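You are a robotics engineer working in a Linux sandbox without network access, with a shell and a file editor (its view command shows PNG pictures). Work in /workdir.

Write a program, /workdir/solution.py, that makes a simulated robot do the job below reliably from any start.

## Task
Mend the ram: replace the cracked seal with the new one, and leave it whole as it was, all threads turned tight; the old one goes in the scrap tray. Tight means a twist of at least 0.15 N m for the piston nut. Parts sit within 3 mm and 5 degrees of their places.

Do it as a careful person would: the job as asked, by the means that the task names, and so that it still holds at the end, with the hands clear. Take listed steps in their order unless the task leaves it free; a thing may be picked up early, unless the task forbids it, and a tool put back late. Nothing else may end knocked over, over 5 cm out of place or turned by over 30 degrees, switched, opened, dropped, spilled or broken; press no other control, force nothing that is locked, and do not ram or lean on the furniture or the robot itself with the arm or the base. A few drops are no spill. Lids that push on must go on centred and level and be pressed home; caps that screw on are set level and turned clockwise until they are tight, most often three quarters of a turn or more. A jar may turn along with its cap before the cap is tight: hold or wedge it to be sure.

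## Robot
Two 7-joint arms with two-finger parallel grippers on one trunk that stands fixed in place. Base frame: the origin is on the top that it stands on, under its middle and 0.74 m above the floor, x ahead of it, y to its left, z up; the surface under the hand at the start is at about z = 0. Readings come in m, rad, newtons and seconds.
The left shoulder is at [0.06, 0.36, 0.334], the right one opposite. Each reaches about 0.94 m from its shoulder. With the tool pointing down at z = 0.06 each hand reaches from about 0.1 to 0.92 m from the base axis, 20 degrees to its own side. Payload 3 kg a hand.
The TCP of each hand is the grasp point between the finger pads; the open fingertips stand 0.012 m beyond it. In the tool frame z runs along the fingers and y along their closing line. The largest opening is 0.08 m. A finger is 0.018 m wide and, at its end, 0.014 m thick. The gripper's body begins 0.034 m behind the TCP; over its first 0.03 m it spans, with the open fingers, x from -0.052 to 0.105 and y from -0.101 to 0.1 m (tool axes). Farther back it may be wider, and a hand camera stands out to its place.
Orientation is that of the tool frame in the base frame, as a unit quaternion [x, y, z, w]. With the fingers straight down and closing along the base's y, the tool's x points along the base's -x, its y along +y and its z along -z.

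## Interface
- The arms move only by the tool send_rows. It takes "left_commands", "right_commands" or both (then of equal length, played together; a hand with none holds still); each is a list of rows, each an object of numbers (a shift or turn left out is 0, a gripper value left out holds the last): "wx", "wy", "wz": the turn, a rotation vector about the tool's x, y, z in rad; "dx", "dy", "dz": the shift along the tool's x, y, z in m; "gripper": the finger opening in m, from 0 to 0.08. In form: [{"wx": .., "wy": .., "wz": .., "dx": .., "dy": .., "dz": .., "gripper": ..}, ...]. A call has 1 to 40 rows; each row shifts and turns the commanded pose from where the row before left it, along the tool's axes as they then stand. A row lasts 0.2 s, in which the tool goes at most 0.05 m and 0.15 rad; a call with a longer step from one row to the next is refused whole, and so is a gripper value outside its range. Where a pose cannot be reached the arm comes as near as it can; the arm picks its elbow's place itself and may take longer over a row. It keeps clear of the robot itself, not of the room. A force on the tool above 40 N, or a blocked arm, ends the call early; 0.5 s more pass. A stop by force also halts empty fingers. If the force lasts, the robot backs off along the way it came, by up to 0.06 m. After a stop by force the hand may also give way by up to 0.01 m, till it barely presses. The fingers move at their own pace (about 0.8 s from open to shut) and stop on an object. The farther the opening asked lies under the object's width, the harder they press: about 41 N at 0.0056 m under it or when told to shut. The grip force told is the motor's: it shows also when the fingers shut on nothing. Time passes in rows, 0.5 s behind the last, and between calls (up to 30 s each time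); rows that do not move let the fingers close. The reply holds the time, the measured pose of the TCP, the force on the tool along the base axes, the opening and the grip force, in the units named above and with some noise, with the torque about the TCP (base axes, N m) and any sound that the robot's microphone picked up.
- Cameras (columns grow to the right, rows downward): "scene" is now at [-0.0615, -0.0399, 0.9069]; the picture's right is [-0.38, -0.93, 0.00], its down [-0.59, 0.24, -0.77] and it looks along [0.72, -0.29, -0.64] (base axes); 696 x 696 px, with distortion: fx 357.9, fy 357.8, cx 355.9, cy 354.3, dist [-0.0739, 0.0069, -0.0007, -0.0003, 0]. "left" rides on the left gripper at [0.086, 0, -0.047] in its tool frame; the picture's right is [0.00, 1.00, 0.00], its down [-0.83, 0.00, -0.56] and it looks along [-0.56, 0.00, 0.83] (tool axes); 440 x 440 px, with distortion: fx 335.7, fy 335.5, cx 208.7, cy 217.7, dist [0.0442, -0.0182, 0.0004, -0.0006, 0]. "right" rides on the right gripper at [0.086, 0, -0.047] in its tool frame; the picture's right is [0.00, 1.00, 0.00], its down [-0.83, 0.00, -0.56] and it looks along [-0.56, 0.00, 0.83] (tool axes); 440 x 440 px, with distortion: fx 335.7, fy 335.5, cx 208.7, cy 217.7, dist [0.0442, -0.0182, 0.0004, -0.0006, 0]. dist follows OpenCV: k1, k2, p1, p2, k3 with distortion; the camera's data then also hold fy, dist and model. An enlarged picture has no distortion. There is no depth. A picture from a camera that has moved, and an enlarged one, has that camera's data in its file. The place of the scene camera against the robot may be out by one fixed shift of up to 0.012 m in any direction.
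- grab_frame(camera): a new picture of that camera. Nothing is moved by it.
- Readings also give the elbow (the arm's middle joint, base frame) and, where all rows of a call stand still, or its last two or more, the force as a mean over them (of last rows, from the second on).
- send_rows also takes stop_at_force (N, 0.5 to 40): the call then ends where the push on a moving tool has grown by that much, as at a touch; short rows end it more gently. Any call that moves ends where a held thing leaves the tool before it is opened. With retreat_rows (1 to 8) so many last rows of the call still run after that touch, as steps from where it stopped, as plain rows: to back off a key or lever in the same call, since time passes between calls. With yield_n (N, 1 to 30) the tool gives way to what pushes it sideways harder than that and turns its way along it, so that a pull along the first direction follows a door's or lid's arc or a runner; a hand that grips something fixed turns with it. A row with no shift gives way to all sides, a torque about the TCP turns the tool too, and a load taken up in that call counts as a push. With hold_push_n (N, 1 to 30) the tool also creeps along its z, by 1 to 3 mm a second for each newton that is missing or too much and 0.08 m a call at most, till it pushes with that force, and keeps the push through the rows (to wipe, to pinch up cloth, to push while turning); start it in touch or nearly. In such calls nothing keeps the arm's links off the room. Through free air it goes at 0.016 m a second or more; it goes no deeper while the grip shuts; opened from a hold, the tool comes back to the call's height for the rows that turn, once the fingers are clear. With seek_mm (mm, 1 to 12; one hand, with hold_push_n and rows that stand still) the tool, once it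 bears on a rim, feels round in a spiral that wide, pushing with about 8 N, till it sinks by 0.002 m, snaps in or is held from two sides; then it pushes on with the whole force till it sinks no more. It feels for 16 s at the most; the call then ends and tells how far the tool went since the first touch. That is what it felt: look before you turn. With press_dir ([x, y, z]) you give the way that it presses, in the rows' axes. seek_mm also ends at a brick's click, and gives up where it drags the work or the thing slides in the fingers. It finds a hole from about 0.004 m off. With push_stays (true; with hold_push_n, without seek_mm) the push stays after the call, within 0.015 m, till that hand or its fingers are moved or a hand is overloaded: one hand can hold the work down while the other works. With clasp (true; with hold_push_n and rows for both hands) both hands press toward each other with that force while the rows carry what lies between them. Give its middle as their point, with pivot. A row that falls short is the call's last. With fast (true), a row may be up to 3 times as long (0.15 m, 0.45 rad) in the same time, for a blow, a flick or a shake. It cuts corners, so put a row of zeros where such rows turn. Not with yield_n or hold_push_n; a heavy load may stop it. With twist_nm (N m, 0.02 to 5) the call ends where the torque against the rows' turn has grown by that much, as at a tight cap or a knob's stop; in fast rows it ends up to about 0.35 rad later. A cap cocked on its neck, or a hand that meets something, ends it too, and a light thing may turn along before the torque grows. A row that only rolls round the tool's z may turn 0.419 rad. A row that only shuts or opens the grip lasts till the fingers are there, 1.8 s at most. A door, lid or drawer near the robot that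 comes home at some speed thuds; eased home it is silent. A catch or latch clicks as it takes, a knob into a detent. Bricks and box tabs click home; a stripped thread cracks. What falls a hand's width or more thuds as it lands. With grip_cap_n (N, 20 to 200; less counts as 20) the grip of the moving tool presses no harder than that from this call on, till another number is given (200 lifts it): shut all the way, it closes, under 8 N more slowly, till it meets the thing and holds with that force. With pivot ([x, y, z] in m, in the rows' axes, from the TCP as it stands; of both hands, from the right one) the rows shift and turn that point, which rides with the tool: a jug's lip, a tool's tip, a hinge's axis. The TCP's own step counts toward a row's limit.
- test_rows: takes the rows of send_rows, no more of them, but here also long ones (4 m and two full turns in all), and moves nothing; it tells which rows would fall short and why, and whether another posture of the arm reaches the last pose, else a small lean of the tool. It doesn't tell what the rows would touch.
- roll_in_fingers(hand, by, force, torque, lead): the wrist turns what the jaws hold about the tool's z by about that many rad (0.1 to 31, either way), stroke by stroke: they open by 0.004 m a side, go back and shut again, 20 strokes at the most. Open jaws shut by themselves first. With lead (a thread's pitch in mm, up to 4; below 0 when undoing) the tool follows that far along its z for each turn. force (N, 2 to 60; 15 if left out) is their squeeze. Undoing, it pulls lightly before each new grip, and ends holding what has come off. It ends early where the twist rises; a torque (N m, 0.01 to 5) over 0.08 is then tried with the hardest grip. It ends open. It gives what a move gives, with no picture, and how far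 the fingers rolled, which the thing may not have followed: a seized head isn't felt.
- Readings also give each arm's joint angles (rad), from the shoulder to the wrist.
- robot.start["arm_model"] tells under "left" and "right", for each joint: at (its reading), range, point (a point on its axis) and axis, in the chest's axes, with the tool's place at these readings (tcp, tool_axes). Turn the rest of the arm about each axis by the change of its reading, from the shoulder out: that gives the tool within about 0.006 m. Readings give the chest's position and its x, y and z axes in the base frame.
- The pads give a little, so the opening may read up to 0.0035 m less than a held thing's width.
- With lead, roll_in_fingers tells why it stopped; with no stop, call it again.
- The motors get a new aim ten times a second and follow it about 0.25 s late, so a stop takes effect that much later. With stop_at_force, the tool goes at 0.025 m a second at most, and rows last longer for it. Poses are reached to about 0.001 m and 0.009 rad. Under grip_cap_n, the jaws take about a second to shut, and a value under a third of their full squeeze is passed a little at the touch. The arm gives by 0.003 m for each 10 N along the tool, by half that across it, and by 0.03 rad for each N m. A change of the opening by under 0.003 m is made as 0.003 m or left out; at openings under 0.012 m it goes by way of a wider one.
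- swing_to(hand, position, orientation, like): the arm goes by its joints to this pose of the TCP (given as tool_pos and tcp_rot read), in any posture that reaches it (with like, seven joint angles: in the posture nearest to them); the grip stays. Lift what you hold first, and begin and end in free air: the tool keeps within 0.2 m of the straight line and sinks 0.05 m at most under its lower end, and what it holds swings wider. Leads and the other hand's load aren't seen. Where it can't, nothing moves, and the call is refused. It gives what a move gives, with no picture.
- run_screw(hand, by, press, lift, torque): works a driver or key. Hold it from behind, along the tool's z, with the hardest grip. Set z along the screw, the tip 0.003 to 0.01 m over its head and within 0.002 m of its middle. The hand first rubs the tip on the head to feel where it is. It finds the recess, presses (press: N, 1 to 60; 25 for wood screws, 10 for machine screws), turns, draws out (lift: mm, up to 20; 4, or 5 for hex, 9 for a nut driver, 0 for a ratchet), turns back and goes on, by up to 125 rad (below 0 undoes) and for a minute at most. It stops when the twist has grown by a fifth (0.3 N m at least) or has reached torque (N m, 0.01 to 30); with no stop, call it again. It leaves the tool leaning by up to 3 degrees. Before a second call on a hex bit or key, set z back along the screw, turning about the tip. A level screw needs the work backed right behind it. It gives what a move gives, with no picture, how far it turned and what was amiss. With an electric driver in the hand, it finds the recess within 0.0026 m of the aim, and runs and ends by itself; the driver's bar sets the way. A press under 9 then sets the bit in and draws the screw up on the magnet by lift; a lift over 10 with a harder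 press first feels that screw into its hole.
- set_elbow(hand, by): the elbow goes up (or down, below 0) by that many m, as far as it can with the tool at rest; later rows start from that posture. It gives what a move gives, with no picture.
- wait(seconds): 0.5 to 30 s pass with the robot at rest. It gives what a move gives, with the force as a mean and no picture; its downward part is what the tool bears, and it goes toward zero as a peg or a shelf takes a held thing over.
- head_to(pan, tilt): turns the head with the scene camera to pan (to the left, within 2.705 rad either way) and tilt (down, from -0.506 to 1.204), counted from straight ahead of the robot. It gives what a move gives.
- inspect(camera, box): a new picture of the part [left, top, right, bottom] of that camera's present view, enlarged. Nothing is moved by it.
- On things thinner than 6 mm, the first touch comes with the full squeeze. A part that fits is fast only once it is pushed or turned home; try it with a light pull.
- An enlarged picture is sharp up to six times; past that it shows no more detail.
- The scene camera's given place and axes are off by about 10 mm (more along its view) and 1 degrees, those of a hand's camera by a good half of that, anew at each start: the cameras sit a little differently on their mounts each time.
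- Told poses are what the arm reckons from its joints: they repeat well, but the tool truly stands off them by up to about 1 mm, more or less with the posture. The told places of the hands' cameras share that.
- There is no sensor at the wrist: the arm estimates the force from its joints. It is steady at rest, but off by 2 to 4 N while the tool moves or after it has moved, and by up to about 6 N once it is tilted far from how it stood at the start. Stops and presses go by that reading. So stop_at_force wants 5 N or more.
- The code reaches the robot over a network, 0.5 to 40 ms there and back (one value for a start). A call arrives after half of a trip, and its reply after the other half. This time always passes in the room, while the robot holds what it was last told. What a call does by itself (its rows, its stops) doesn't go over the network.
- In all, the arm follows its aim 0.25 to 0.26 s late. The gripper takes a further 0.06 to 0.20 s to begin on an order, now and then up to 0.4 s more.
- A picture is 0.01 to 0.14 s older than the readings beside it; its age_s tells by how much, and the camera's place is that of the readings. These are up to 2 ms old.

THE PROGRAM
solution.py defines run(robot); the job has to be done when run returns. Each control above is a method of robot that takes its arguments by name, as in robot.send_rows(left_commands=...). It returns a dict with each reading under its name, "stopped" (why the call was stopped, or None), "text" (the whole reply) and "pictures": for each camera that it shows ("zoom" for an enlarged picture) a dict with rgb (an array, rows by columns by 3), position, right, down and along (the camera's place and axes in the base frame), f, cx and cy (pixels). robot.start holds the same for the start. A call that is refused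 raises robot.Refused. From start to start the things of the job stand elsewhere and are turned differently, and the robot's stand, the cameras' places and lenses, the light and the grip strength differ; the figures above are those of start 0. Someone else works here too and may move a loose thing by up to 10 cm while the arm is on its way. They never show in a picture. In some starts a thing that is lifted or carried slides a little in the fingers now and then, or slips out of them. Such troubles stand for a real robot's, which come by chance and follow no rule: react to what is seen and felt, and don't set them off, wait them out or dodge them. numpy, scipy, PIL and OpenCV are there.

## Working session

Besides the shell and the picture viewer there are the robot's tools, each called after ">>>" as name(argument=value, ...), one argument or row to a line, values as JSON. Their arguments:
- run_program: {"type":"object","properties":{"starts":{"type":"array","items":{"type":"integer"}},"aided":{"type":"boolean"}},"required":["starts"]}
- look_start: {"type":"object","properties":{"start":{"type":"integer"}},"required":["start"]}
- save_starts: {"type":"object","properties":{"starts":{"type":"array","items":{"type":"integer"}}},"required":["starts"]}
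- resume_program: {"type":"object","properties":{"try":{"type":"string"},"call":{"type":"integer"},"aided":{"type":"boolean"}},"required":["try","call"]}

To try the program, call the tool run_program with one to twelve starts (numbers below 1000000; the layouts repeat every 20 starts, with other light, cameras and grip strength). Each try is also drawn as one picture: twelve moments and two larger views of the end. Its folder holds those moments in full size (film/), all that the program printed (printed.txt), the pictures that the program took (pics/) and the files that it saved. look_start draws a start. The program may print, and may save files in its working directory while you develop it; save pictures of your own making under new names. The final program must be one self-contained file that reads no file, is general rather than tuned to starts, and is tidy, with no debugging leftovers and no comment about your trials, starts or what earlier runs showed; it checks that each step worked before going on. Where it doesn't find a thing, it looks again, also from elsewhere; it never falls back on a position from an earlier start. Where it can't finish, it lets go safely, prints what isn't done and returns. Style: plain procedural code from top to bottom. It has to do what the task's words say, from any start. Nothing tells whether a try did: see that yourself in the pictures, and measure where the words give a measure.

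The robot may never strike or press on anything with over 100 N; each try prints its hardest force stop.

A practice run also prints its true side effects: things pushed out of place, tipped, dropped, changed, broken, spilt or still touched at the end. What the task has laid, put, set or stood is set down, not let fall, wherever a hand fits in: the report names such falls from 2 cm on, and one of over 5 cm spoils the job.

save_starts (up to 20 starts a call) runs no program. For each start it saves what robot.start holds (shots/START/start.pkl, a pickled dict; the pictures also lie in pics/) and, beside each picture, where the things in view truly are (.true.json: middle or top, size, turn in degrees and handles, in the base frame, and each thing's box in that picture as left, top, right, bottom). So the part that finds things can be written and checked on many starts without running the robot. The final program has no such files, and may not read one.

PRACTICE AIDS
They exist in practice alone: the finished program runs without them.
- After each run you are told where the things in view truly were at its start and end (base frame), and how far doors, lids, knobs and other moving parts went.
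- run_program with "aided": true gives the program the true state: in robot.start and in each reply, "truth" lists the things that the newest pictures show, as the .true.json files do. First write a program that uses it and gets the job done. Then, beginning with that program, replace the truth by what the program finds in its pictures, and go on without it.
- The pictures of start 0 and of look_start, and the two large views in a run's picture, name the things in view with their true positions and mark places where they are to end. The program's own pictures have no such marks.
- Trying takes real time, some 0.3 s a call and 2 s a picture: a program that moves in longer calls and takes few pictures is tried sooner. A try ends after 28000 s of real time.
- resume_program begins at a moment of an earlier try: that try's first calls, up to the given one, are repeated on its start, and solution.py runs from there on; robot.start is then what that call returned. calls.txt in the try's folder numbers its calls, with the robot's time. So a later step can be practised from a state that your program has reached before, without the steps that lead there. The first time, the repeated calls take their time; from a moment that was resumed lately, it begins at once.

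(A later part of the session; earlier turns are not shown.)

```bash
cd /workdir && cat dev/src/30_move.py
```

```text
# ---------------------------------------------------------------- moving

def call(control, **arguments):
    reply = getattr(STATE['robot'], control)(**arguments)
    if 'left_tool_pos' in reply:
        STATE['readings'] = reply
    return reply


def pose_of(hand):
    readings = STATE['readings']
    return np.array(readings[hand + '_tool_pos']), Rotation.from_quat(readings[hand + '_tcp_rot']).as_matrix()


def joints_of(hand):
    return np.array(STATE['readings'][hand + '_joint angles'])


def opening_of(hand):
    return STATE['readings'][hand + '_opening']


def shifted(pose, vector):
    return pose[0] + vector, pose[1]


def line(start, end, step=0.035, long_way=False):
    """Poses from one (left out) to another; the turn about the vertical goes the short or the long way."""
    spin = wrapped(bearing(end[1][:, 1]) - bearing(start[1][:, 1]))
    spin -= 2 * np.pi * np.sign(spin) * long_way
    rest = turn_of(start[1].T @ turned(-UP * spin) @ end[1])
    count = int(np.ceil(max(np.linalg.norm(end[0] - start[0]) / step, (abs(spin) + np.linalg.norm(rest)) / 0.14, 1e-3)))
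    return [(start[0] + (end[0] - start[0]) * share, turned(UP * spin * share) @ start[1] @ turned(rest * share))
            for share in np.arange(1, count + 1) / count]


def rows_through(poses):
    return [dict(zip(('dx', 'dy', 'dz', 'wx', 'wy', 'wz'), map(float, [*(b[0] - a[0]) @ a[1], *turn_of(a[1].T @ b[1])])))
            for a, b in zip(poses, poses[1:])]


def send(hand, rows, **options):
    """Plays rows; tells whether they ran to their end."""
    for first in range(0, len(rows), 40):
        if call('send_rows', **{hand + '_commands': rows[first:first + 40]}, **options)['stopped']:
            return False
    return True


def within_reach(hand, poses):
    """The robot's own word on a path that begins where the hand is."""
    rows = rows_through(poses[:-1:len(poses) // 39 + 1] + poses[-1:])
    return 'fall short' not in call('test_rows', **{hand + '_commands': rows})['text']


def run_along(hand, poses):
    return send(hand, rows_through(poses)) and np.linalg.norm(pose_of(hand)[0] - poses[-1][0]) < 0.01


def move(hand, goal, step=0.03, **options):
    start = pose_of(hand)
    return send(hand, rows_through([start] + line(start, goal, step)) + [{}], **options)


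def lift(hand, height, step=0.03, **options):
    return move(hand, shifted(pose_of(hand), UP * height), step, **options)


def settle(hand, goal):
    """Takes out what the arm falls short of a pose, across, in height and in turn, as far as its least step allows."""
    for within in LEAST_STEP * np.array([0.5, 0.5, 0.55, 0.6, 0.7, 0.8]):
        place, axes = pose_of(hand)
        miss = goal[0] - place
        miss *= np.hypot(miss, (miss[1], miss[0], 0)) > within
        askew = np.linalg.norm(turn_of(axes.T @ goal[1])) > 0.012
        if not (miss.any() or askew):
            break
        move(hand, (place + miss, goal[1] if askew else axes), 0.01)


def unwind(hand, joints):
    """Rolls the wrist back to where it stands in a posture."""
    roll = (joints[6] - joints_of(hand)[6]) * roll_sense(hand)
    count = int(abs(roll) / 0.3) + 1
    send(hand, [{'wz': float(roll / count)}] * count)


def open_to(hand, opening):
    send(hand, [{'gripper': float(min(opening, 0.08))}])
    ARMS[hand]['holds'] = None


def load_of(hand):
    """Points round the part that the hand holds, in tool axes."""
    if not ARMS[hand]['holds']:
        return []
    name, (place, axes) = ARMS[hand]['holds']
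    rim = PARTS[name]['outer'] * heading(circle_of(16))
    return [place + (rim * size + UP * side * PARTS[name]['height'] / 2) @ axes.T for side in (1, -1) for size in (1, 0.5)]


def surroundings(hand, without=()):
    other = pose_of(OTHER[hand])
    return bench_solids(without) + hand_boxes(other) + finger_boxes(other, opening_of(OTHER[hand]))


def arm_follows(hand, joints, poses, solids):
    """The posture at the end of a path, or None where the arm can't follow it freely."""
    track = [joints]
    for place, axes in poses[1:]:
        following, there = solve_joints(hand, place[None], axes[None], [track[-1]], 4, 0.02)
        if not there[0] or np.abs(following[0] - track[-1]).max() > 0.7:
            return None
        track.append(following[0])
    rooms = arm_room(hand, np.array(track), solids, joints_of(OTHER[hand]))
    return track[-1] if rooms.min() > min(-0.005, rooms[0] - 0.002) else None


def follow(hand, joints, poses, solids, room=0.0):
    """The same for a path on which the hand and its load need room, too."""
    rooms = hand_room(*map(np.array, zip(*poses)), opening_of(hand), solids, load_of(hand))
    return None if rooms.min() < min(room, rooms[0] - 0.001, max(rooms[-1] - 0.001, 0)) else arm_follows(hand, joints, poses, solids)


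def glide(hand, goal, joints):
    """Goes up, across and down to a pose, as low as there is room; tells whether it got there."""
    start, solids = pose_of(hand), surroundings(hand)
    floor = max(start[0][2], goal[0][2])
    for long_way, height in itertools.product((False, True),
                                              [0.0, floor] + [z for z in (0.08, 0.13, 0.21, 0.26, 0.33, 0.4) if z > floor]):
        over = [shifted(pose, UP * max(height - pose[0][2], 0)) for pose in (start, goal)]
        path = [start] + line(start, over[0]) + [over[0]] + line(over[0], over[1], long_way=long_way) + [over[1]] + line(over[1], goal)
        end = follow(hand, joints_of(hand), path, solids, 0.012)
        if end is not None and np.abs(end - joints).max() < 1.5 and within_reach(hand, path):
            return run_along(hand, path)
    return False


def room_in(hand, joints, solids):
    """Room round the arm, the hand and its load in some postures."""
    return np.minimum(hand_room(*tool_at(hand, joints), opening_of(hand), solids, load_of(hand)),
                      arm_room(hand, joints, solids, joints_of(OTHER[hand])) + 0.015)


def way_up(hand, pose, joints, solids):
    """A path straight up from a pose till there is room to swing, and the posture at its end."""
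    path, top = [pose], joints
    for height in (0.03, 0.06, 0.1, 0.15):
        longer = [pose] + line(pose, shifted(pose, UP * height))
        end = follow(hand, joints, longer, solids) if room_in(hand, top[None], solids)[0] < ROOMY else None
        if end is None:
            break
        path, top = longer, end
    return path, top


def passable(hand, start, end, solids):
    """Whether the joints can go straight from one posture to another; near a tight end less room will do."""
    for step in (0.25, 0.03):
        joints = np.linspace(start, end, int(np.abs(end - start).max() / step) + 3)
        rooms, places = room_in(hand, joints, solids), tool_at(hand, joints)[0]
        needs = [rooms[k] - 0.002 + 0.1 * np.linalg.norm(places - places[k], axis=1) for k in (0, -1)]
        if (rooms < np.minimum(SWING_ROOM, np.minimum(*needs))).any():
            return False
    return True


def waypoints(hand, start, end, solids):
    """Free postures above and beside the straight way of the joints."""
    random = STATE['random']
    joints = start + np.clip(random.uniform(-0.4, 1.4, (160, 1)), 0, 1) * (end - start)
    places, axes = tool_at(hand, joints)
    offsets = random.uniform(0.2, 1, (160, 1)) * (random.normal(0, 0.13, (160, 3)) + UP * 0.3)
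    joints = solve_joints(hand, places + offsets, turned(random.normal(0, 0.15, (160, 3))) @ axes, joints, 10)[0]
    return joints[room_in(hand, joints, solids) > SWING_ROOM + 0.004]


def route(hand, start, end, solids):
    """Postures by way of which the joints get freely from one posture to another; none if there is no way."""
    if passable(hand, start, end, solids):
        return [end]
    nodes = np.vstack([start, end, waypoints(hand, start, end, solids)])
    places, cleared = tool_at(hand, nodes)[0], set()
    costs = 0.1 + np.linalg.norm(places[:, None] - places, axis=2) + 0.15 * np.linalg.norm(nodes[:, None] - nodes, axis=2)
    for _ in range(300):
        following = dijkstra(costs, indices=1, return_predecessors=True)[1]
        if following[0] < 0:
            break
        path = [0]
        while path[-1] != 1:
            path.append(following[path[-1]])
        for one, other in zip(path, path[1:]):
            if (one, other) not in cleared and not passable(hand, nodes[one], nodes[other], solids):
                costs[one, other] = costs[other, one] = np.inf
                break
            cleared.add((one, other))
        else:
            return list(nodes[path[1:]])
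    return []


def swing_through(hand, stations):
    """Goes by the joints through some postures, in legs so short that the arm takes them straight."""
    for end in stations:
        start = joints_of(hand)
        for joints in np.linspace(start, end, int(np.max(np.abs(end - start) / LEG)) + 2)[1:]:
            place, axes = (value[0] for value in tool_at(hand, joints))
            try:
                if call('swing_to', hand=hand, position=place.tolist(), like=joints.tolist(),
                        orientation=Rotation.from_matrix(axes).as_quat().tolist())['stopped']:
                    return False
            except STATE['robot'].Refused:
                return False
    return bool(stations)


def swing(hand, goal, joints):
    """Goes up, over by the joints and down to a pose; tells whether it got there."""
    load, solids = ARMS[hand]['holds'], surroundings(hand) + [BENCH]
    coming, top = way_up(hand, goal, joints, solids)
    for _ in range(2):
        leaving, _ = way_up(hand, pose_of(hand), joints_of(hand), solids)
        if len(leaving) > 1 and not has_lost(hand, load) and within_reach(hand, leaving):
            run_along(hand, leaving)
        if not has_lost(hand, load) and swing_through(hand, route(hand, joints_of(hand), top, solids)):
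            path = [pose_of(hand), *coming[::-1]]
            return len(coming) == 1 or (within_reach(hand, path) and run_along(hand, path))
    return False


def travel(hand, goal, joints):
    """Takes the hand to a pose, in about the given posture; tells whether it got there."""
    load = ARMS[hand]['holds']
    return glide(hand, goal, joints) or (not has_lost(hand, load) and swing(hand, goal, joints))


def swings_aside(hand):
    return np.abs(joints_of(hand) - REST).max() < 0.1 or swing(hand, tuple(value[0] for value in tool_at(hand, REST)), REST)


def rest(hand):
    """Takes the arm off to its side, out of the work and out of the head's view; the other one first, where that hems it in."""
    for _ in range(4):
        if swings_aside(hand) or (swings_aside(OTHER[hand]) and swings_aside(hand)):
            return
        lift(hand, 0.05, stop_at_force=10)
    raise Unfinished(f'the {hand} arm finds no way to its side')


def still_holds(hand):
    if STATE['readings'][hand + '_grasp_force'] < 8 or opening_of(hand) < max(0.003, ARMS[hand]['gripped'] - 0.005):
        ARMS[hand]['holds'] = None
    return ARMS[hand]['holds'] is not None


def has_lost(hand, load):
    return load is not None and not still_holds(hand)
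```

```bash
cd /workdir && cat dev/src/60_handle.py
```

```text
# ---------------------------------------------------------------- gripping, and setting down

def width_of(name):
    return NUT_FLATS if name == NUT else 2 * PARTS[name]['outer']


def goes_on_hub(name):
    return PARTS[name]['bore'] > HUB_RADIUS


def gape_for(name):
    return width_of(name) + 0.014


def fingertips(axes, lean, height):
    """Places of the TCP that put leaning fingers on the z axis, with their lowest edge at a height."""
    aside = 0.009 * min(1.0, lean / LEAN)
    return UP * (height + (0.009 - abs(aside)) * abs(np.sin(lean))) - axes @ (-aside, 0, 0.012)


def fingers_at(azimuths, leans, height):
    """The same for some azimuths at each of some leans, as places and axes."""
    return (np.concatenate([fingertips(pointing(azimuths, lean), lean, height) for lean in leans]),
            np.concatenate([pointing(azimuths, lean) for lean in leans]))


def grips(name, pose, leans, count=24):
    """Tool poses that take a part across its rim; the nut's are square to its flats."""
    azimuths = circle_of(6 if name == NUT and count <= 24 else count) + np.pi / 6
    places, axes = fingers_at(azimuths, leans, PARTS[name]['bite'] - PARTS[name]['height'] / 2)
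    return pose[0] + places @ pose[1].T, pose[1] @ axes


def righting(axis):
    """For a part's axis in tool axes: the lean of the hand on the bench that rights it best, and how far it stays tipped."""
    lean = np.clip(np.arctan2(axis[..., 0], np.abs(axis[..., 1]) - axis[..., 2]), -0.43, LEAN + 0.04)
    return lean, np.arccos(np.clip(axis[..., 0] * np.sin(lean) - axis[..., 2] * np.cos(lean), -1, 1))


def approaches(hand, places, axes, away, opening, solids, extra=0.0):
    """Those tool poses that a hand can come to in a straight line from some way off, easiest first."""
    away = np.broadcast_to(away, places.shape)
    there, cost = postures(hand, places, axes, opening, solids)
    free = np.flatnonzero(np.isfinite(cost))
    if not len(free):
        return []
    before, more = postures(hand, places[free] + away[free], axes[free], opening, solids, there[free])
    cost = (cost + extra)[free] + 0.5 * more + (0.5 if ARMS[hand]['holds'] else 0.15) * np.abs(before - joints_of(hand)).max(1)
    return [dict(hand=hand, cost=cost[k], pose=(places[free[k]], axes[free[k]]), away=away[free[k]], opening=opening,
                 there=there[free[k]], before=before[k]) for k in np.argsort(cost) if np.isfinite(cost[k])]


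def easiest_first(ways):
    return sorted(ways, key=lambda way: way['cost'])


def stand_off(way):
    """Takes the hand to where an approach begins; into the planned posture where the arm's own choice would be in the way."""
    hand, start = way['hand'], shifted(way['pose'], way['away'])
    onward, there = line(start, way['pose'], 0.02), travel(hand, start, way['before'])
    if there and arm_follows(hand, joints_of(hand), [start, *onward], surroundings(hand)) is None:
        there = swing(hand, start, way['before'])
    return there and within_reach(hand, [pose_of(hand), *onward])


def differs(way, other):
    return other['hand'] != way['hand'] or np.abs(other['before'] - way['before']).max() > 0.3


def first_reached(ways):
    """Takes a hand to the start of the first approach that works out, and tells which; None if there is none."""
    for _ in range(8):
        if not ways:
            break
        way = ways[0]
        hand, load = way['hand'], ARMS[way['hand']]['holds']
        rest(OTHER[hand])
        if not load and abs(opening_of(hand) - way['opening']) > 0.002:
            open_to(hand, way['opening'])
        reached = stand_off(way)
        if has_lost(hand, load):
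            break
        if reached:
            return way
        ways = [other for other in ways if differs(way, other)]
    return None


def hold(hand, name, pose):
    """Notes where a part sits in the hand. Taken across its rim it is centred; of a ring, either face may be its top."""
    place, axes = pose_of(hand)
    offset, turn = (pose[0] - place) @ axes, axes.T @ pose[1]
    offset[1] *= abs(offset[1]) > 0.01
    ARMS[hand].update(holds=(name, (offset, turn @ FLIP if name != NUT and turn[2, 2] > 0 else turn)), gripped=opening_of(hand))


def held_pose(hand):
    (place, axes), (offset, turn) = pose_of(hand), ARMS[hand]['holds'][1]
    return place + axes @ offset, axes @ turn


def carrying(hand, places, axes):
    """Tool poses that bring the held part to some poses."""
    offset, turn = ARMS[hand]['holds'][1]
    return places - axes @ turn.T @ offset, axes @ turn.T


def laying(hand, floors, azimuths):
    """Tool poses that lay the held part, as level as can be, on each of some places from each of some sides."""
    name, (offset, turn) = ARMS[hand]['holds']
    tips, axes = fingers_at(azimuths, [righting(turn[:, 2])[0]], 0.0)
    places = UP * depth_of(name, axes[0] @ turn) - axes @ offset
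    places = floors[:, None] + places + UP * max(0, tips[0, 2] - places[0, 2])
    return places.reshape(-1, 3), np.tile(axes, (len(floors), 1, 1))


def close_on(hand, name, pose, grip, about=None):
    """Goes in to a grip and shuts the fingers; tells whether they have the part: squarely, or anyhow at about a given width."""
    gape = opening_of(hand)
    if move(hand, grip, 0.01, stop_at_force=12) or np.linalg.norm(pose_of(hand)[0] - grip[0]) < 0.002:
        settle(hand, grip)
        send(hand, [{'gripper': 0.0}])
        low, high = (about - 0.0075, about + 0.005) if about else (width_of(name) - 0.004, width_of(name) + 0.0015)
        if max(low, 0.003) < opening_of(hand) < high:
            hold(hand, name, pose)
            return True
        open_to(hand, gape)
    return False


def bear_down(hand, way, force):
    """Lowers the hand by a way, bears there with about a force and eases off; tells how much it fell short."""
    goal = pose_of(hand)[0][2] - way
    for _ in range(3):
        before = pose_of(hand)[0][2] - goal
        free = lift(hand, -before - GIVE * force, 0.002, stop_at_force=min(40, 1.5 * force + 4))
        short = pose_of(hand)[0][2] - goal
        if free:
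            lift(hand, short + GIVE * force)
        if free or short < 0.001 or before - short < 0.0007:
            break
    return short


def set_down(way, floor=0.0):
    """From the start of an approach, sets the held part down and backs off; tells whether it lies there."""
    hand = way['hand']
    name = ARMS[hand]['holds'][0]
    move(hand, shifted(way['pose'], UP * 0.014), 0.015, stop_at_force=12)
    if not still_holds(hand):
        return False
    bear_down(hand, pose_of(hand)[0][2] - way['pose'][0][2], 5)
    if not still_holds(hand):
        return False
    place = held_pose(hand)[0] * (1, 1, 0) + UP * (floor + PARTS[name]['height'] / 2)
    upright = tilt_of(held_pose(hand)[1]) < 0.8
    open_to(hand, opening_of(hand) + 0.01)
    move(hand, shifted(way['pose'], way['away']), 0.02)
    quality, pose = find_flat([picture(hand)], name, place, 0.012) if upright else (0.0, None)
    if quality > 0.65:
        LYING[name] = pose
    return quality > 0.65


def hangs_on_hub(name):
    return off_rod(LYING[name][0]) < 0.02


def way_out(name):
    """How far a loose part has to be lifted: off the bench, or over the end of the rod."""
    return UP * (ROD_TOP + 0.03 - LYING[name][0][2] if hangs_on_hub(name) else 0.05)


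def square_ways(name, hand, lean):
    """Ways to take a part that lies flat so that it sits level in a hand that leans so."""
    if tilt_of(LYING[name][1]) > 0.03 or hangs_on_hub(name):
        return []
    return approaches(hand, *grips(name, LYING[name], [lean]), way_out(name), gape_for(name), bench_solids((name,)))


def loose_grips(name):
    """Kinds of grip for a part however it lies: across its rim, by its wall or by its faces.
    Each is places, axes, the width between the fingers, the play beside that, and a cost."""
    (place, turn), hangs = LYING[name], hangs_on_hub(name)
    outer, bore, height = (PARTS[name][key] for key in ('outer', 'bore', 'height'))
    leans = np.radians(np.arange(-48, 73, 12))
    if abs(turn[2, 2]) < 0.4:
        leans, sides = np.radians(np.arange(-24, 49, 6)), circle_of(36)
        rim, faces = (fingers_at(bearing(turn[:, 2]) + aside, leans, -0.005) for aside in (sides, circle_of(2) + np.pi / 2))
        return [(place + rim[0], rim[1], 2 * outer, 0.014, np.tile(6 * np.abs(np.sin(sides)), len(leans))),
                (place + faces[0], faces[1], height, 0.014, 1.0)]
    places, axes = map(np.concatenate, zip(*[grips(name, (place + UP * 0.001, face), leans, 48) for face in (turn, turn @ FLIP)]))
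    outward = np.repeat([turn[:, 2], -turn[:, 2]], len(places) // 2, 0)
    kinds = [(places, axes, 2 * outer, 0.014, 0.0), (places + 0.35 * height * outward, axes, 2 * outer, 0.008, 4.0)]
    if hangs:
        kinds.append((places - 0.003 * outward, axes, 2 * outer, 0.014, -2.0))
    if goes_on_hub(name):
        kinds += [(places + side * (outer + bore) / 2 * axes[:, :, 1], axes, outer - bore, 0.014, 1.0 + 4 * hangs) for side in (1, -1)]
    return kinds


def loose_ways(name):
    """Ways to take a part however it lies; those that can right it come first."""
    ways, whim = [], heading(STATE['random'].uniform(0, 2 * np.pi, 1))[0]  # so that a second try comes from another side
    for hand, (places, axes, width, play, doubt) in itertools.product(OTHER, loose_grips(name)):
        axis = LYING[name][1][:, 2] @ axes
        tipped = righting(axis if name == NUT else axis * np.copysign(1, -axis[:, 2:]))[1]
        extra = doubt + 6 * tipped + 8 * np.abs(axes[:, 2, 1]) * hangs_on_hub(name) + 0.4 * axes[:, :, 1] @ whim
        ways += [dict(way, about=width)
                 for way in approaches(hand, places, axes, way_out(name), width + play, bench_solids((name,)), extra)]
    return easiest_first(ways)


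def parking_ways(hand, then):
    """Ways to set the held part on the bare bench; then names a hand and a lean that are to take it from there."""
    name, ram, solids = ARMS[hand]['holds'][0], FIXED['ram'][0], bench_solids()
    spots = STATE['bare'][room_for(STATE['bare'][:, None] + UP * 0.01, PARTS[name]['outer'], solids + STATE['kept free']) > 0.015]
    spots = nearest_first(spots[(np.linalg.norm(spots - ram, axis=1) > 0.14) & (spots[:, 0] > 0.1)], ram)
    ways = []
    for first in range(0, min(len(spots), 720), 40):
        batch, sides = spots[first:first + 40], circle_of(12)
        extra = 8 * np.linalg.norm(batch - ram, axis=1) + 3 * ~in_sight(ram + UP * 0.2, batch + UP * 0.1, solids)
        if then:
            places, axes = grips(name, (UP * PARTS[name]['height'] / 2, LEVEL), then[1:], count=12)
            places, axes = (batch[:, None] + places).reshape(-1, 3), np.tile(axes, (len(batch), 1, 1))
            joints, cost = postures(then[0], places, axes, gape_for(name), solids)
            cost = np.maximum(cost, postures(then[0], places + UP * 0.05, axes, gape_for(name), solids, joints)[1])
            extra += np.minimum(cost.reshape(len(batch), -1).min(1), 8)
        ways = easiest_first(ways + approaches(hand, *laying(hand, batch, sides), UP * 0.05, gape_for(name), solids,
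                                               np.repeat(extra, len(sides))))
        if len(ways) > 8 and ways[0]['cost'] < 8 * np.linalg.norm(batch[-1] - ram) + 3:
            break
    return ways


def park(hand, then=None):
    """Sets the held part down on the bench; tells whether it lies where it was meant to."""
    name = ARMS[hand]['holds'][0]
    way = first_reached(parking_ways(hand, then))
    if way is None and ARMS[hand]['holds']:
        raise Unfinished(f'there is no place to set the {name} down')
    return way is not None and set_down(way)


def put_down(hand, name, then=None):
    """Parks a part that the hand should be holding; finds it again where it has got away."""
    if not (still_holds(hand) and park(hand, then)):
        recover(name, pose_of(hand)[0])


def pick(name, way):
    """From the start of an approach, picks a part up after a last look; tells the hand that holds it, or None."""
    hand, known, view = way['hand'], LYING[name], picture(way['hand'])
    if tilt_of(known[1]) < 0.03:
        quality, pose = find_flat([view], name, known[0], 0.012)
    else:
        quality, pose = match_part([view], name, [(grid_round(known[0], 0.005, 0.001), known[1])], 0.0015,
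                                   (0.002, 0.002, 0.0007, 0.02, 0.02), bench_solids((name, 'mast')))
    if quality < 0.6:
        recover(name, known[0])
        return None
    LYING[name] = pose
    spin = wrapped(bearing(pose[1][:, 0]) - bearing(known[1][:, 0]), np.pi / 3) * (name == NUT and 'about' not in way)
    if np.linalg.norm(pose[0] - known[0]) > 0.004 or abs(spin) > 0.2:
        return None
    twist = turned(UP * spin)
    grip = pose[0] + twist @ (way['pose'][0] - known[0]), twist @ way['pose'][1]
    move(hand, shifted(grip, way['away'] / 2), 0.02)
    if close_on(hand, name, (pose[0], twist @ known[1]), grip, way.get('about')):
        del LYING[name]
    move(hand, shifted(grip, way['away']), 0.015)
    if still_holds(hand):
        return hand
    recover(name, pose[0])
    return None


def pull_costs(name, places, axes, pulls, solids):
    """For each pull and each tool pose: how little it frees a part, and how tight it gets for the hand."""
    place, outer = LYING[name][0], PARTS[name]['outer']
    free = STATE['bare'][room_for(STATE['bare'][:, None] + UP * 0.02, 0.05, solids) > 0.02]
    room = sum(room_for(place + share * pulls[:, None], outer, solids) for share in (0.25, 0.5, 1))
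    remains = np.linalg.norm(place + pulls[:, None] - free, axis=2).min(1)
    return (60 * remains - 100 * room)[:, None] + [tightness(hand_room(places + pull, axes, 0.0, solids)) for pull in pulls]


def drag(name):
    """Draws a part out toward the free bench, with the shut fingertips in its bore, on its top or on its near rim."""
    (place, turn), pulls, leans = LYING[name], 0.04 * heading(circle_of(16)), np.radians(np.arange(-36, 61, 12))
    for caution, aside in ((1.0, 0.0), (1.0, 0.7), (0.4, 0.0), (0.4, 0.7))[::1 if tilt_of(turn) < 0.1 else 2]:
        places, axes = fingers_at(circle_of(36), leans, place[2] + depth_of(name, turn) * (aside > 0 or not goes_on_hub(name)))
        places += place * (1, 1, 0) - aside * PARTS[name]['outer'] * unit(axes[:, :, 2] * (1, 1, 0))
        solids = [dict(thing, margin=caution * thing['margin']) for thing in bench_solids((name,))]
        extra = pull_costs(name, places, axes, pulls, solids).min(0) + np.repeat(np.abs(leans), 36)
        way = first_reached(easiest_first(way for hand in OTHER
                                          for way in approaches(hand, places, axes, way_out(name), 0.0, solids, extra)))
        if way:
            break
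    else:
        raise Unfinished(f'the {name} lies where no hand gets at it')
    hand, pull = way['hand'], pulls[np.argmin(pull_costs(name, way['pose'][0][None], way['pose'][1][None], pulls, solids))]
    bear_down(hand, way['away'][2], 5)
    lift(hand, -5 * GIVE)
    move(hand, shifted(pose_of(hand), pull), 0.005, stop_at_force=15)
    lift(hand, way['away'][2], stop_at_force=15)
    recover(name, place + pull)


def shift(name, then=None):
    """Moves a part from where it lies awkwardly to a free place."""
    STATE['kept free'].append(round_solid((LYING[name][0], LEVEL), -0.01, 0.01, 0.0, 0.0))
    ways = loose_ways(name)
    hand = pull_off(name, ways) if name in (OLD_SEAL, NEW_SEAL) and hangs_on_hub(name) else None
    if hand is None:
        way = first_reached(ways)
        hand = pick(name, way) if way else drag(name)
    if hand:
        put_down(hand, name, then)


def fetch(name, hand, lean):
    """Picks a part up so that it sits level in a hand that leans so; tells whether it did,
    which it does not where the part has dropped onto the rod."""
    for attempt in range(10):
        if name not in LYING:
            return False
        way = first_reached(square_ways(name, hand, lean)) if attempt % 4 < 3 else None
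        if way is None:
            shift(name, (hand, lean))
        elif pick(name, way):
            return True
    raise Unfinished(f'the {name} could not be picked up')
```

```bash
cd /workdir && cat dev/src/50_find.py
```

```text
# ---------------------------------------------------------------- finding the ram and what stands round it

def ram_outline():
    edges = [oblong(0.075, 0.055, 0.012, 10), rim(0.0049, ROD_TOP, 16)]
    edges += [rim(0.0083, 0.0144, 12, bolt) for bolt in BOLTS]
    edges += [oblong(0.04, 0.0116, 0.038, 5, (0, side)) for side in (-0.0144, 0.0144)]
    edges += [rim(PARTS[name]['outer'], PARTS[name]['seat'] + PARTS[name]['height'], 24)
              for name in ('thick washer', 'buffer ring', 'piston plate') if name in STATE['on rod']]
    return np.concatenate(edges)


def patch(xs, ys, z=0.0):
    return np.array([(x, y, z) for x in xs for y in ys])


def looks_of(name):
    """A thing's outline, its patches of colour (with the share that has to show), and the turn
    after which it looks the same."""
    if name == 'ram':
        return ram_outline(), [('blue', patch((-0.052, -0.025, 0, 0.025, 0.052), (-0.042, 0.042), 0.012), 0.45)], np.pi
    if name == 'tray':
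        walls = np.concatenate([oblong(0.066, 0.051, height, 5)[:, 0] for height in (0.002, 0.031)])
        return oblong(0.0695, 0.0545, 0.032, 12), [('red', walls, 0.45)], np.pi
    if name == 'block':
        outline = [oblong(0.04, 0.04, 0.01, 8), rim(0.015, 0.016, 16), oblong(0.0254, 0.005, 0.01, 6, (0, -0.034))]
        return np.concatenate(outline), [('steel', patch((-0.02, -0.01, 0, 0.01, 0.02), (-0.034,), 0.01), 0.15),
                                         ('wood', patch((-0.02, 0, 0.02), (-0.06, -0.015, 0.01, 0.03), 0.01), 0.55)], 2 * np.pi
    if name == 'leaflet':
        upright = np.zeros(3), turned((np.pi / 2 - SHEET_LEAN, 0, 0))
        outline = [oblong(0.21, SHEET_HEIGHT / 2, 0, 25, (0, SHEET_HEIGHT / 2)), oblong(0.047, 0.036, 0, 5, (0.141, 0.049))]
        across = np.linspace(-0.18, 0.18, 7)
        return placed(np.concatenate(outline), upright), [
            ('wood', patch(across, (-0.02,)), 0.45), ('steel', patch(across, (0.02, 0.1, 0.2, 0.27)) @ upright[1].T, 0.6),
            ('dark', patch((0.108, 0.14, 0.172), (0.025, 0.073)) @ upright[1].T, 0.6)], 2 * np.pi
    return oblong(0.115, 0.03, 0.05, 8), [('orange', patch(np.linspace(-0.09, 0.09, 7), (0,), 0.06), 0.25)], np.pi


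def sight(view, name, pose, reach, turn):
    """Finds a thing near a pose; tells how well it matches and its pose."""
    ram = name == 'ram'
    choices = [(grid_round(pose[0] + UP * rise, reach, 0.002), turned(UP * yaw) @ pose[1])
               for rise in ((-0.01, 0, 0.01) if ram else (0,)) for yaw in np.linspace(-turn, turn, 2 * int(turn / 0.04) + 1)]
    return match([view], looks_of(name), lambda pose: solids_of(name, pose) + stack_solids(pose) * ram, choices, 0.003,
                 (0.01, 0.01, 0.01 * ram, 0.02 * ram, 0.02 * ram, 0.1), bench_solids((name, 'mast') + ('stack',) * ram))


def bench_spots(view, step):
    spots = grid_round(np.array([0.3, 0, 0]), 0.95, step)
    return spots[in_frame(view, project(view, spots)) & (np.linalg.norm(spots, axis=1) < 1.25)]


def spot(view, name):
    """Finds a thing anywhere in reach in a picture from the head, or None."""
    outline, patches, period = looks_of(name)
    spots, choices = bench_spots(view, 0.008), []
    for colour, _, _ in patches[:2]:
        spots = spots[colour_shares(view, colour, grid_round(UP * 0.02, 0.048, 0.012), spots) > 0.005]
    if name in ('block', 'tube'):
        away = np.linalg.norm(spots - FIXED['ram'][0], axis=1)
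        spots = spots[away < 0.5 if name == 'block' else away > 0.25]
    spots = spots[in_sight(eye_of(view)[0], spots + UP * 0.02, bench_solids((name, 'stack', 'mast'))) | (name == 'tube')]
    for axes in turned(UP * np.arange(0, period, 0.07)[:, None]):
        choices.append((spots[(spots - FIXED['ram'][0]) @ axes[:, 1] > 0] if name == 'leaflet' else spots, axes))
    best = 0.55, None
    for pose in best_poses([view], outline, patches, choices, 0.008, 4, 0.03):
        if name == 'tube':
            return pose
        best = best_of([best, sight(view if name == 'leaflet' else close_up(pose[0] + UP * 0.04, 0.15, view), name, pose, 0.02, 0.12)])
        if best[0] > 0.82 and name != 'leaflet':
            break
    return best[1]


def calibrate(views, ram, known):
    """Finds how a camera sits on its mount from its views of the ram, which stands level on the bench.

    known is how far the given pose of the ram may be off. Tells the ram's pose, or None.
    """
    camera, middle = views[0]['camera'], UP * 0.1
    ram = ram[0] * (1, 1, 0), turned(UP * bearing(ram[1][:, 0]))
    sightings = [(view, *sight(view, 'ram', ram, 0.04, 0.05)) for view in views]
    spread = np.array([0.005, 0.005, 0.008, 0.008, 0.008, 0.008, known, known, 0.0004, 5 * known])
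    effects, misses = [np.diag(1 / spread)], [np.r_[-MOUNT[camera], np.zeros(4)] / spread]
    for view, quality, pose in sightings:
        if quality > 0.65:
            eye, axes = eye_of(view)
            seen = pose[0] + pose[1] @ middle
            effect = np.zeros((6, 10))
            effect[:3, :3] = effect[3:, 3:6] = axes
            effect[:3, 3:6], effect[:3, 6:9], effect[5, 9] = np.cross(axes.T, seen - eye).T, -LEVEL, -1
            noise = np.array([0.0005, 0.0005, 0.0004, 0.002, 0.002, 0.001])
            effects.append(effect / noise[:, None])
            misses.append(np.r_[ram[0] + middle - seen, turn_of(ram[1] @ pose[1].T)] / noise)
    if len(effects) - 1 < min(3, len(views)):
        return None
    change = np.linalg.lstsq(np.vstack(effects), np.concatenate(misses), rcond=None)[0]
    MOUNT[camera] = MOUNT[camera] + change[:6]
    return ram[0] + change[6:9] * (1, 1, 0), turned(UP * change[9]) @ ram[1]


# ---------------------------------------------------------------- finding the parts

def lie_of(axes):
    return 'upright' if axes[2, 2] > 0.15 else 'upside down' if axes[2, 2] < -0.4 else 'on its side'


def side_outline(name, eye):
    """What an eye sees of a part on its side. Of the nut only the upper flat and the flange's edge
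    are bright; the rest mirrors the bench."""
    top, outer, bore = PARTS[name]['height'] / 2, PARTS[name]['outer'], PARTS[name]['bore']
    edges = [rim(bore, np.copysign(top, eye[2]), 16)] * bool(abs(unit(eye)[2]) > 0.3)
    if name == NUT:
        flat = polygon([(-NUT_FLATS / 2, y, z) for y, z in ((0.0056, top), (-0.0056, top), (-0.0056, -0.005), (0.0056, -0.005))], 7)
        return np.concatenate(edges + [flat[:14], flat[21:], rim(outer, -top, 72)[29:44], rim(outer, 0.0016 - top, 72)[31:42]])
    edges += [rim(outer, height, 36)[np.arange(-6, 7)] for height in (top, -top)]
    edges += [[((0, side, height), UP) for side in (outer, -outer) for height in np.linspace(-0.7, 0.7, int(1000 * top)) * top]]
    return placed(np.concatenate(edges), (np.zeros(3), turned(UP * bearing(eye))))


def part_looks(name, lie='upright'):
    part = PARTS[name]
    top, outer, bore = part['height'] / 2, part['outer'], part['bore']
    if lie == 'on its side':
        arc = -width_of(name) / 2 * heading(np.linspace(-1, 1, 5) * (0.3 if name == NUT else 1))
        return (lambda eye: side_outline(name, eye),
                [(part['colour'], np.concatenate([arc + UP * z * top for z in (-0.5, 0, 0.5)]), 0.3)])
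    if name != NUT:
        edges = [rim(radius, height, count) for radius, count in ((outer, 40), (bore, 24)) for height in (top - 0.0005, 0.0005 - top)]
    elif lie == 'upright':
        edges = [hexagon(top, 5), rim(bore, top, 16), rim(outer, 0.0012 - top, 24), rim(bore, -top, 16)]
    else:
        edges = [hexagon(top, 2), rim(outer, 0.0002 - top, 32), rim(bore, -top, 16)]
    return np.concatenate(edges), [(part['colour'], rim((width_of(name) / 2 + bore) / 2, top, 16)[:, 0], 0.3)]


def match_part(views, name, choices, slack, spread, solids):
    """Finds a part among some choices of pose. That a flat ring stands on its edge takes more to believe."""
    results = []
    for lie in sorted({lie_of(axes) for _, axes in choices}):
        rolls = lie == 'on its side'
        yaws = circle_of(24)[:4 if name == NUT and not rolls else 1]
        alike = [(places, axes @ turned(UP * yaw)) for places, axes in choices if lie_of(axes) == lie for yaw in yaws]
        free = (*spread[:2], min(spread[2], 0.002), 0.02, 0.02, 0.2) if rolls else (*spread, 0.2 * (name == NUT))
        quality, pose = match(views, part_looks(name, lie), lambda pose: part_solids(name, pose), alike, slack, free, solids)
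        results.append((quality - 0.12 * (rolls and PARTS[name]['height'] < PARTS[name]['outer']), pose))
    return best_of(results)


def depth_of(name, axes):
    """How far a part reaches below its middle."""
    half, outer, sine = PARTS[name]['height'] / 2, PARTS[name]['outer'], np.sin(tilt_of(axes))
    return max(outer * sine + half * axes[2, 2], width_of(name) / 2 * sine - half * axes[2, 2])


def leanings(tilts, count):
    return [facing(heading(azimuth) * np.sin(tilt) + UP * np.cos(tilt)) for tilt in np.radians(tilts) for azimuth in circle_of(count)]


def find_flat(views, name, middle, reach, face=LEVEL):
    """Finds a part that lies level at a known height."""
    choices = [(grid_round(middle, reach, 0.001), face)]
    return match_part(views, name, choices, 0.0015, (0.003, 0.003, 0.0003, 0, 0), bench_solids((name, 'mast')))


def lies_of(name, raised):
    """How a part may lie, on the bench or on top of something: pairs of its middle's height and its axes."""
    flat, leaning = [LEVEL], leanings((12, 23, 35, 55), 12) + leanings((75,), 24) * (PARTS[name]['height'] < PARTS[name]['outer'])
    if name == NUT:
        flat, leaning = flat + [FLIP], leanings((15, 32, 148, 165), 8)
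    rolling = [turned(UP * azimuth) @ turned((0, np.radians(103 if name == NUT else 90), 0)) for azimuth in circle_of(36)]
    lies = [*itertools.product((0.018, 0.031, 0.038) if raised else (0, 0.005, 0.011), flat),
            *itertools.product((0.011 * raised,), leaning + rolling)]
    return [(round(floor + depth_of(name, axes), 4), axes) for floor, axes in lies]


def find_lying(views, name, middle, reach):
    """Finds a part round a place, however it lies."""
    step, half = max(0.0015, 1.2 / pixels_per_metre(views[0], middle), reach / 70), PARTS[name]['height'] / 2
    spots, solids = grid_round(middle * (1, 1, 0), reach, step), bench_solids((name, 'mast'))
    spots = spots[colour_shares(views[0], PARTS[name]['colour'],
                                grid_round(UP * 2 * half, PARTS[name]['outer'] + 0.01, 0.004), spots) > 0.02]
    spots = spots[room_for(spots[:, None], 0.0, feet()) > -0.003]
    core = -ROOMY if goes_on_hub(name) else half - 0.006
    best = 0.0, None
    for raised in (False, True)[:2 if reach < 0.1 else 1]:
        if best[0] < 0.88:
            lies = lies_of(name, raised)
            free = {height: spots[room_for(spots[:, None] + UP * height, core, solids) > 0] for height in dict(lies)}
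            quality, pose = match_part(views, name, [(free[height] + UP * height, axes) for height, axes in lies],
                                       1.5 * step, (0.005, 0.005, 0.004, 0.2, 0.2), solids)
            best = best_of([best, (quality - 0.04 * raised, pose)])
    quality, pose = best
    if pose is not None:
        eye = eye_of(views[0])[0]
        place = eye + (pose[0] - eye) * (half - eye[2]) / (pose[0][2] - eye[2])
        level = best_of([find_flat(views, name, place, 0.006, face) for face in (LEVEL, FLIP)[:2 if name == NUT else 1]])
        if level[0] > quality - 0.06:
            return level
    return quality, pose


def find_held(view, name, expected):
    """Finds a part between the fingers: where it was gripped, else slid along them, else turned about their closing line."""
    frame, results = pose_of(view['camera'])[1], []
    for reach, angles, doubt in ((0.002, (0,), 0.0), (0.009, (0,), 0.07),
                                 (0.009, (-0.5, -0.37, -0.24, -0.12, 0.12, 0.24, 0.37, 0.5), 0.14)):
        places = expected[0] + grid_round(np.zeros(3), reach, 0.001)[:, (0, 2, 1)] @ frame.T
        choices = [(places, turned(frame[:, 1] * angle) @ expected[1]) for angle in angles]
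        quality, pose = match([view], part_looks(name), lambda pose: part_solids(name, pose), choices, 0.001,
                              (0.0015, 0.001, 0.0015, 0.005, 0.06 if any(angles) else 0.01, 0), stack_solids(FIXED['ram']), frame)
        results.append((quality - doubt, pose))
    return best_of(results)


def find_nut(view, ram):
    """The nut's pose on its thread, or None."""
    seat = seated(NUT, ram)[0]
    places = np.concatenate([grid_round(seat + UP * rise, 0.002, 0.001) for rise in np.arange(0, 0.017, 0.002)])
    quality, pose = match_part([view], NUT, [(places, LEVEL)], 0.0015, (0.001, 0.001, 0.002, 0.03, 0.03),
                               [round_solid(ram, 0.03, ROD_TOP, 0.006, 0)])
    return pose if quality > 0.8 else None


def find_rod(view, screens=()):
    """The ram's pose as one near view from a hand has it."""
    ram = ARMS[view['camera']]['ram']
    pose, found, _ = fit([view], ram_outline(), lambda pose: solids_of('ram', pose) + stack_solids(pose), ram,
                         (0.0015, 0.0015, 0, 0, 0, 0.005), 0.003, screens)
    return pose if found > 0.5 and np.linalg.norm(pose[0] - ram[0]) < 0.004 else ram


def find_hub(view, name, screens):
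    """The same from the hub of the piston body, down to the seat of a ring."""
    ram = find_rod(view, screens)
    outline = np.concatenate([rim(HUB_RADIUS, HUB_TOP, 32), rim(PARTS[name]['bore'], PARTS[name]['seat'], 32)])
    pose, found, seen = fit([view], outline, stack_solids, ram, (0.001, 0.001, 0, 0, 0, 0), 0.002, screens)
    return pose if found > 0.6 and seen > 0.15 else ram


def viewpoints(hand, place, distances, leans, outline=None):
    """Poses from which the hand's camera looks at a place, as (cost, pose, joints), easiest first."""
    azimuths = circle_of(24)
    axes = np.concatenate([pointing(azimuths, lean) for lean in np.radians(leans) for _ in distances])
    away = np.tile(np.repeat(distances, len(azimuths)), len(leans))[:, None]
    eyes = place - away * (axes @ (-0.6, 0, 0.8))
    places, solids = eyes - axes @ (0.086, 0, -0.047), bench_solids()
    joints, cost = postures(hand, places, axes, 0.08, solids)
    if outline is not None:
        for k in np.flatnonzero(np.isfinite(cost)):
            cost[k] += 8 * (1 - in_sight(eyes[k], outline, solids).mean())
    return [(cost[k], (places[k], axes[k]), joints[k]) for k in np.argsort(cost) if np.isfinite(cost[k])]


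def look_round(hand, choices, count, unlike):
    """Pictures from some of the viewpoints; unlike(pose, pose) tells how much a second one adds."""
    rest(OTHER[hand])
    views, taken, choices = [], [], list(choices)
    for _ in range(count + 4):
        if len(views) == count or not choices:
            break
        worth = [min([unlike(pose, other) for other in taken], default=0.0) - cost
                 - 0.1 * np.abs(joints - joints_of(hand)).max() for cost, pose, joints in choices]
        _, pose, joints = choices.pop(int(np.argmax(worth)))
        if travel(hand, pose, joints):
            call('wait', seconds=0.5)
            views.append(picture(hand))
            taken.append(pose)
    return views


# ---------------------------------------------------------------- looking over the bench

def overview(pan=-0.3):
    for hand in OTHER:
        rest(hand)
    call('head_to', pan=pan, tilt=1.05)
    return picture('scene')


def find_ram():
    for pan in (-0.3, 0.2, -0.8):
        view = overview(pan)
        learn_wood(view, np.array([0.35, -0.1, 0]))
        ram = spot(view, 'ram')
        ram = ram and calibrate([close_up(ram[0], 0.3, view)], ram, 0.03)
        if ram:
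            return ram
    raise Unfinished('the ram is not to be seen')


def map_bench():
    """Finds what stands round the ram, and where the bench is bare."""
    for pan in (-0.3, 0.2, -0.8):
        view = overview(pan)
        if pan == -0.3:
            spots = bench_spots(view, 0.025)
            STATE['bare'] = spots[colour_shares(view, 'wood', grid_round(np.zeros(3), 0.04, 0.008), spots) > 0.9]
        for name in ('leaflet', 'tray', 'block', 'tube'):
            pose = spot(view, name) if pan == -0.3 or name not in FIXED else None
            if pose is not None:
                FIXED[name] = pose
        if all(name in FIXED for name in ('leaflet', 'tray')):
            return


def calibrate_hand(hand):
    ram = FIXED['ram']
    choices = viewpoints(hand, ram[0] + UP * 0.08, (0.25,), (48, 10))
    views = []
    for count in (4, 3):
        views += look_round(hand, choices[len(views):], count, lambda one, other: 1.5 * np.linalg.norm(turn_of(one[1].T @ other[1])))
        if views:
            learn_wood(views[0], ram[0])
            ARMS[hand]['ram'] = calibrate(views, ram, 0.03)
        if ARMS[hand]['ram']:
            return
    raise Unfinished(f"the {hand} hand's camera does not find the ram")


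def survey():
    FIXED['ram'] = find_ram()
    map_bench()
    for hand in OTHER:
        calibrate_hand(hand)
        FIXED['ram'] = ARMS[hand]['ram']
    calibrate([close_up(FIXED['ram'][0], 0.3, overview())], FIXED['ram'], 0.0003)
    map_bench()
    search(NEW_SEAL, FIXED['ram'][0])


def views_of(place, distances, count):
    """Pictures of a place from different sides, by the hand that gets there best."""
    outline = place + 0.025 * heading(circle_of(12)) + UP * 0.005
    choices = {hand: viewpoints(hand, place, distances, (48, 30, 10), outline) for hand in OTHER}
    for hand in sorted(OTHER, key=lambda hand: choices[hand][0][0] if choices[hand] else np.inf):
        views = look_round(hand, choices[hand], count,
                           lambda one, other: 4 * min(0.7, np.linalg.norm((one[1] - other[1]) @ (-0.6, 0, 0.8))))
        if len(views) == count:
            break
    return views


def resting_arms():
    return feet() + [round_solid((ball, LEVEL), -radius, radius, radius, 0)
                     for hand in OTHER for ball, radius in zip(balls_at(hand, REST)[0], BALL_RADIUS)]


def look_closely(name, place):
    """Finds a part at about a place, from two sides; tells how well it matches and its pose."""
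    views = views_of(place, (0.18, 0.26), 2)
    return find_lying(views, name, place, 0.05) if views else (0.0, None)


def find_askew(name):
    """The pose of a wide ring that hangs askew on the hub, or None."""
    views = views_of(FIXED['ram'][0] + UP * HUB_TOP, (0.18, 0.26), 2)
    if not views:
        return None
    ram = ARMS[views[0]['camera']]['ram']
    choices = [(seated(name, ram)[0] + UP * np.arange(0, 0.026, 0.002)[:, None], LEVEL)]
    for axes in leanings((12, 22, 30, 38), 16):
        low_side = ram[0] + 0.006 * heading(bearing(axes[:, 2]))
        choices.append((np.concatenate([grid_round(low_side + UP * height, 0.0045, 0.0015)
                                        for height in (0.104, 0.106, 0.108)]), axes))
    quality, pose = match_part(views, name, choices, 0.002, (0.002, 0.002, 0.0015, 0.08, 0.08), stack_solids(ram))
    return pose if quality > 0.58 and (off_rod(pose[0]) > 0.003 or tilt_of(pose[1]) > 0.15) else None


def off_rod(place):
    return np.linalg.norm((place - FIXED['ram'][0])[:2])


def nearest_first(spots, place):
    return spots[np.argsort(np.linalg.norm(spots - place, axis=1))]


def on_bench(spots):
    return spots[np.linalg.norm(spots[:, None] - STATE['bare'], axis=2).min(1) < 0.15]


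def changes(view, near):
    """Places where the head's view of the bench has changed since the work began and no known part lies;
    the nearest first, but those behind the rod last."""
    change = np.linalg.norm(cv2.GaussianBlur(view['colours'] - STATE.setdefault('first view', view['colours']), (0, 0), 1.5), axis=2)
    spots, eye = bench_spots(view, 0.011) + UP * 0.007, eye_of(view)[0]
    strength = sample(change, project(view, spots)[None])[0]
    spots = on_bench(spots[np.argsort(-strength)[:(strength > 0.12).sum()]])
    spots = spots[in_sight(eye, spots, resting_arms())]
    for name, pose in LYING.items():
        spots = spots[np.linalg.norm(spots - pose[0], axis=1) > PARTS[name]['outer'] + 0.022]
    places, column = [], round_solid(FIXED['ram'], 0.07, ROD_TOP + 0.015, 0.04, 0)
    for free in (True, False):
        group, found = spots[in_sight(eye, spots, [column]) == free], []
        while len(group) and len(found) < 6:
            apart = np.linalg.norm(group - group[0], axis=1)
            found.append(group[apart < 0.05].mean(0))
            group = group[apart > 0.06]
        places += sorted(found, key=lambda place: np.linalg.norm(place - near))
    return places


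def sightings(name, near):
    """Places where a part may lie, from a place outward: as the head sees the bright new seal, then as the hands see things."""
    if name == NEW_SEAL:
        view, found = overview(), []
        for tile in nearest_first(on_bench(grid_round(near, 0.8, 0.26)), near):
            if not any(quality > 0.88 for quality, _ in found):
                found.append(find_lying([close_up(tile, 0.22, view)], name, tile, 0.2))
        yield from [pose[0] for quality, pose in sorted(found, key=lambda sighting: -sighting[0])[:3] if quality > 0.55]
    yield near
    for tile in nearest_first(on_bench(grid_round(near, 1.1, 0.22)), near):
        views = views_of(tile, (0.35,), 1) if tile[0] > -0.05 else []
        quality, pose = find_lying(views, name, tile, 0.2) if views else (0.0, None)
        if quality > 0.65:
            yield pose[0]


def search(name, near):
    """Looks for a part all over the bench and notes how it lies; a lesser match will do where something has turned up."""
    LYING.pop(name, None)
    near = near * (1, 1, 0)
    for places, enough in ((changes(overview(), near), 0.65), (sightings(name, near), 0.72)):
        best = 0.0, None
        for place in places:
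            best = best_of([best, look_closely(name, place)])
            if best[0] > 0.77:
                break
        if best[0] > enough:
            LYING[name] = best[1]
            return
    raise Unfinished(f'the {name} is not to be found')
```

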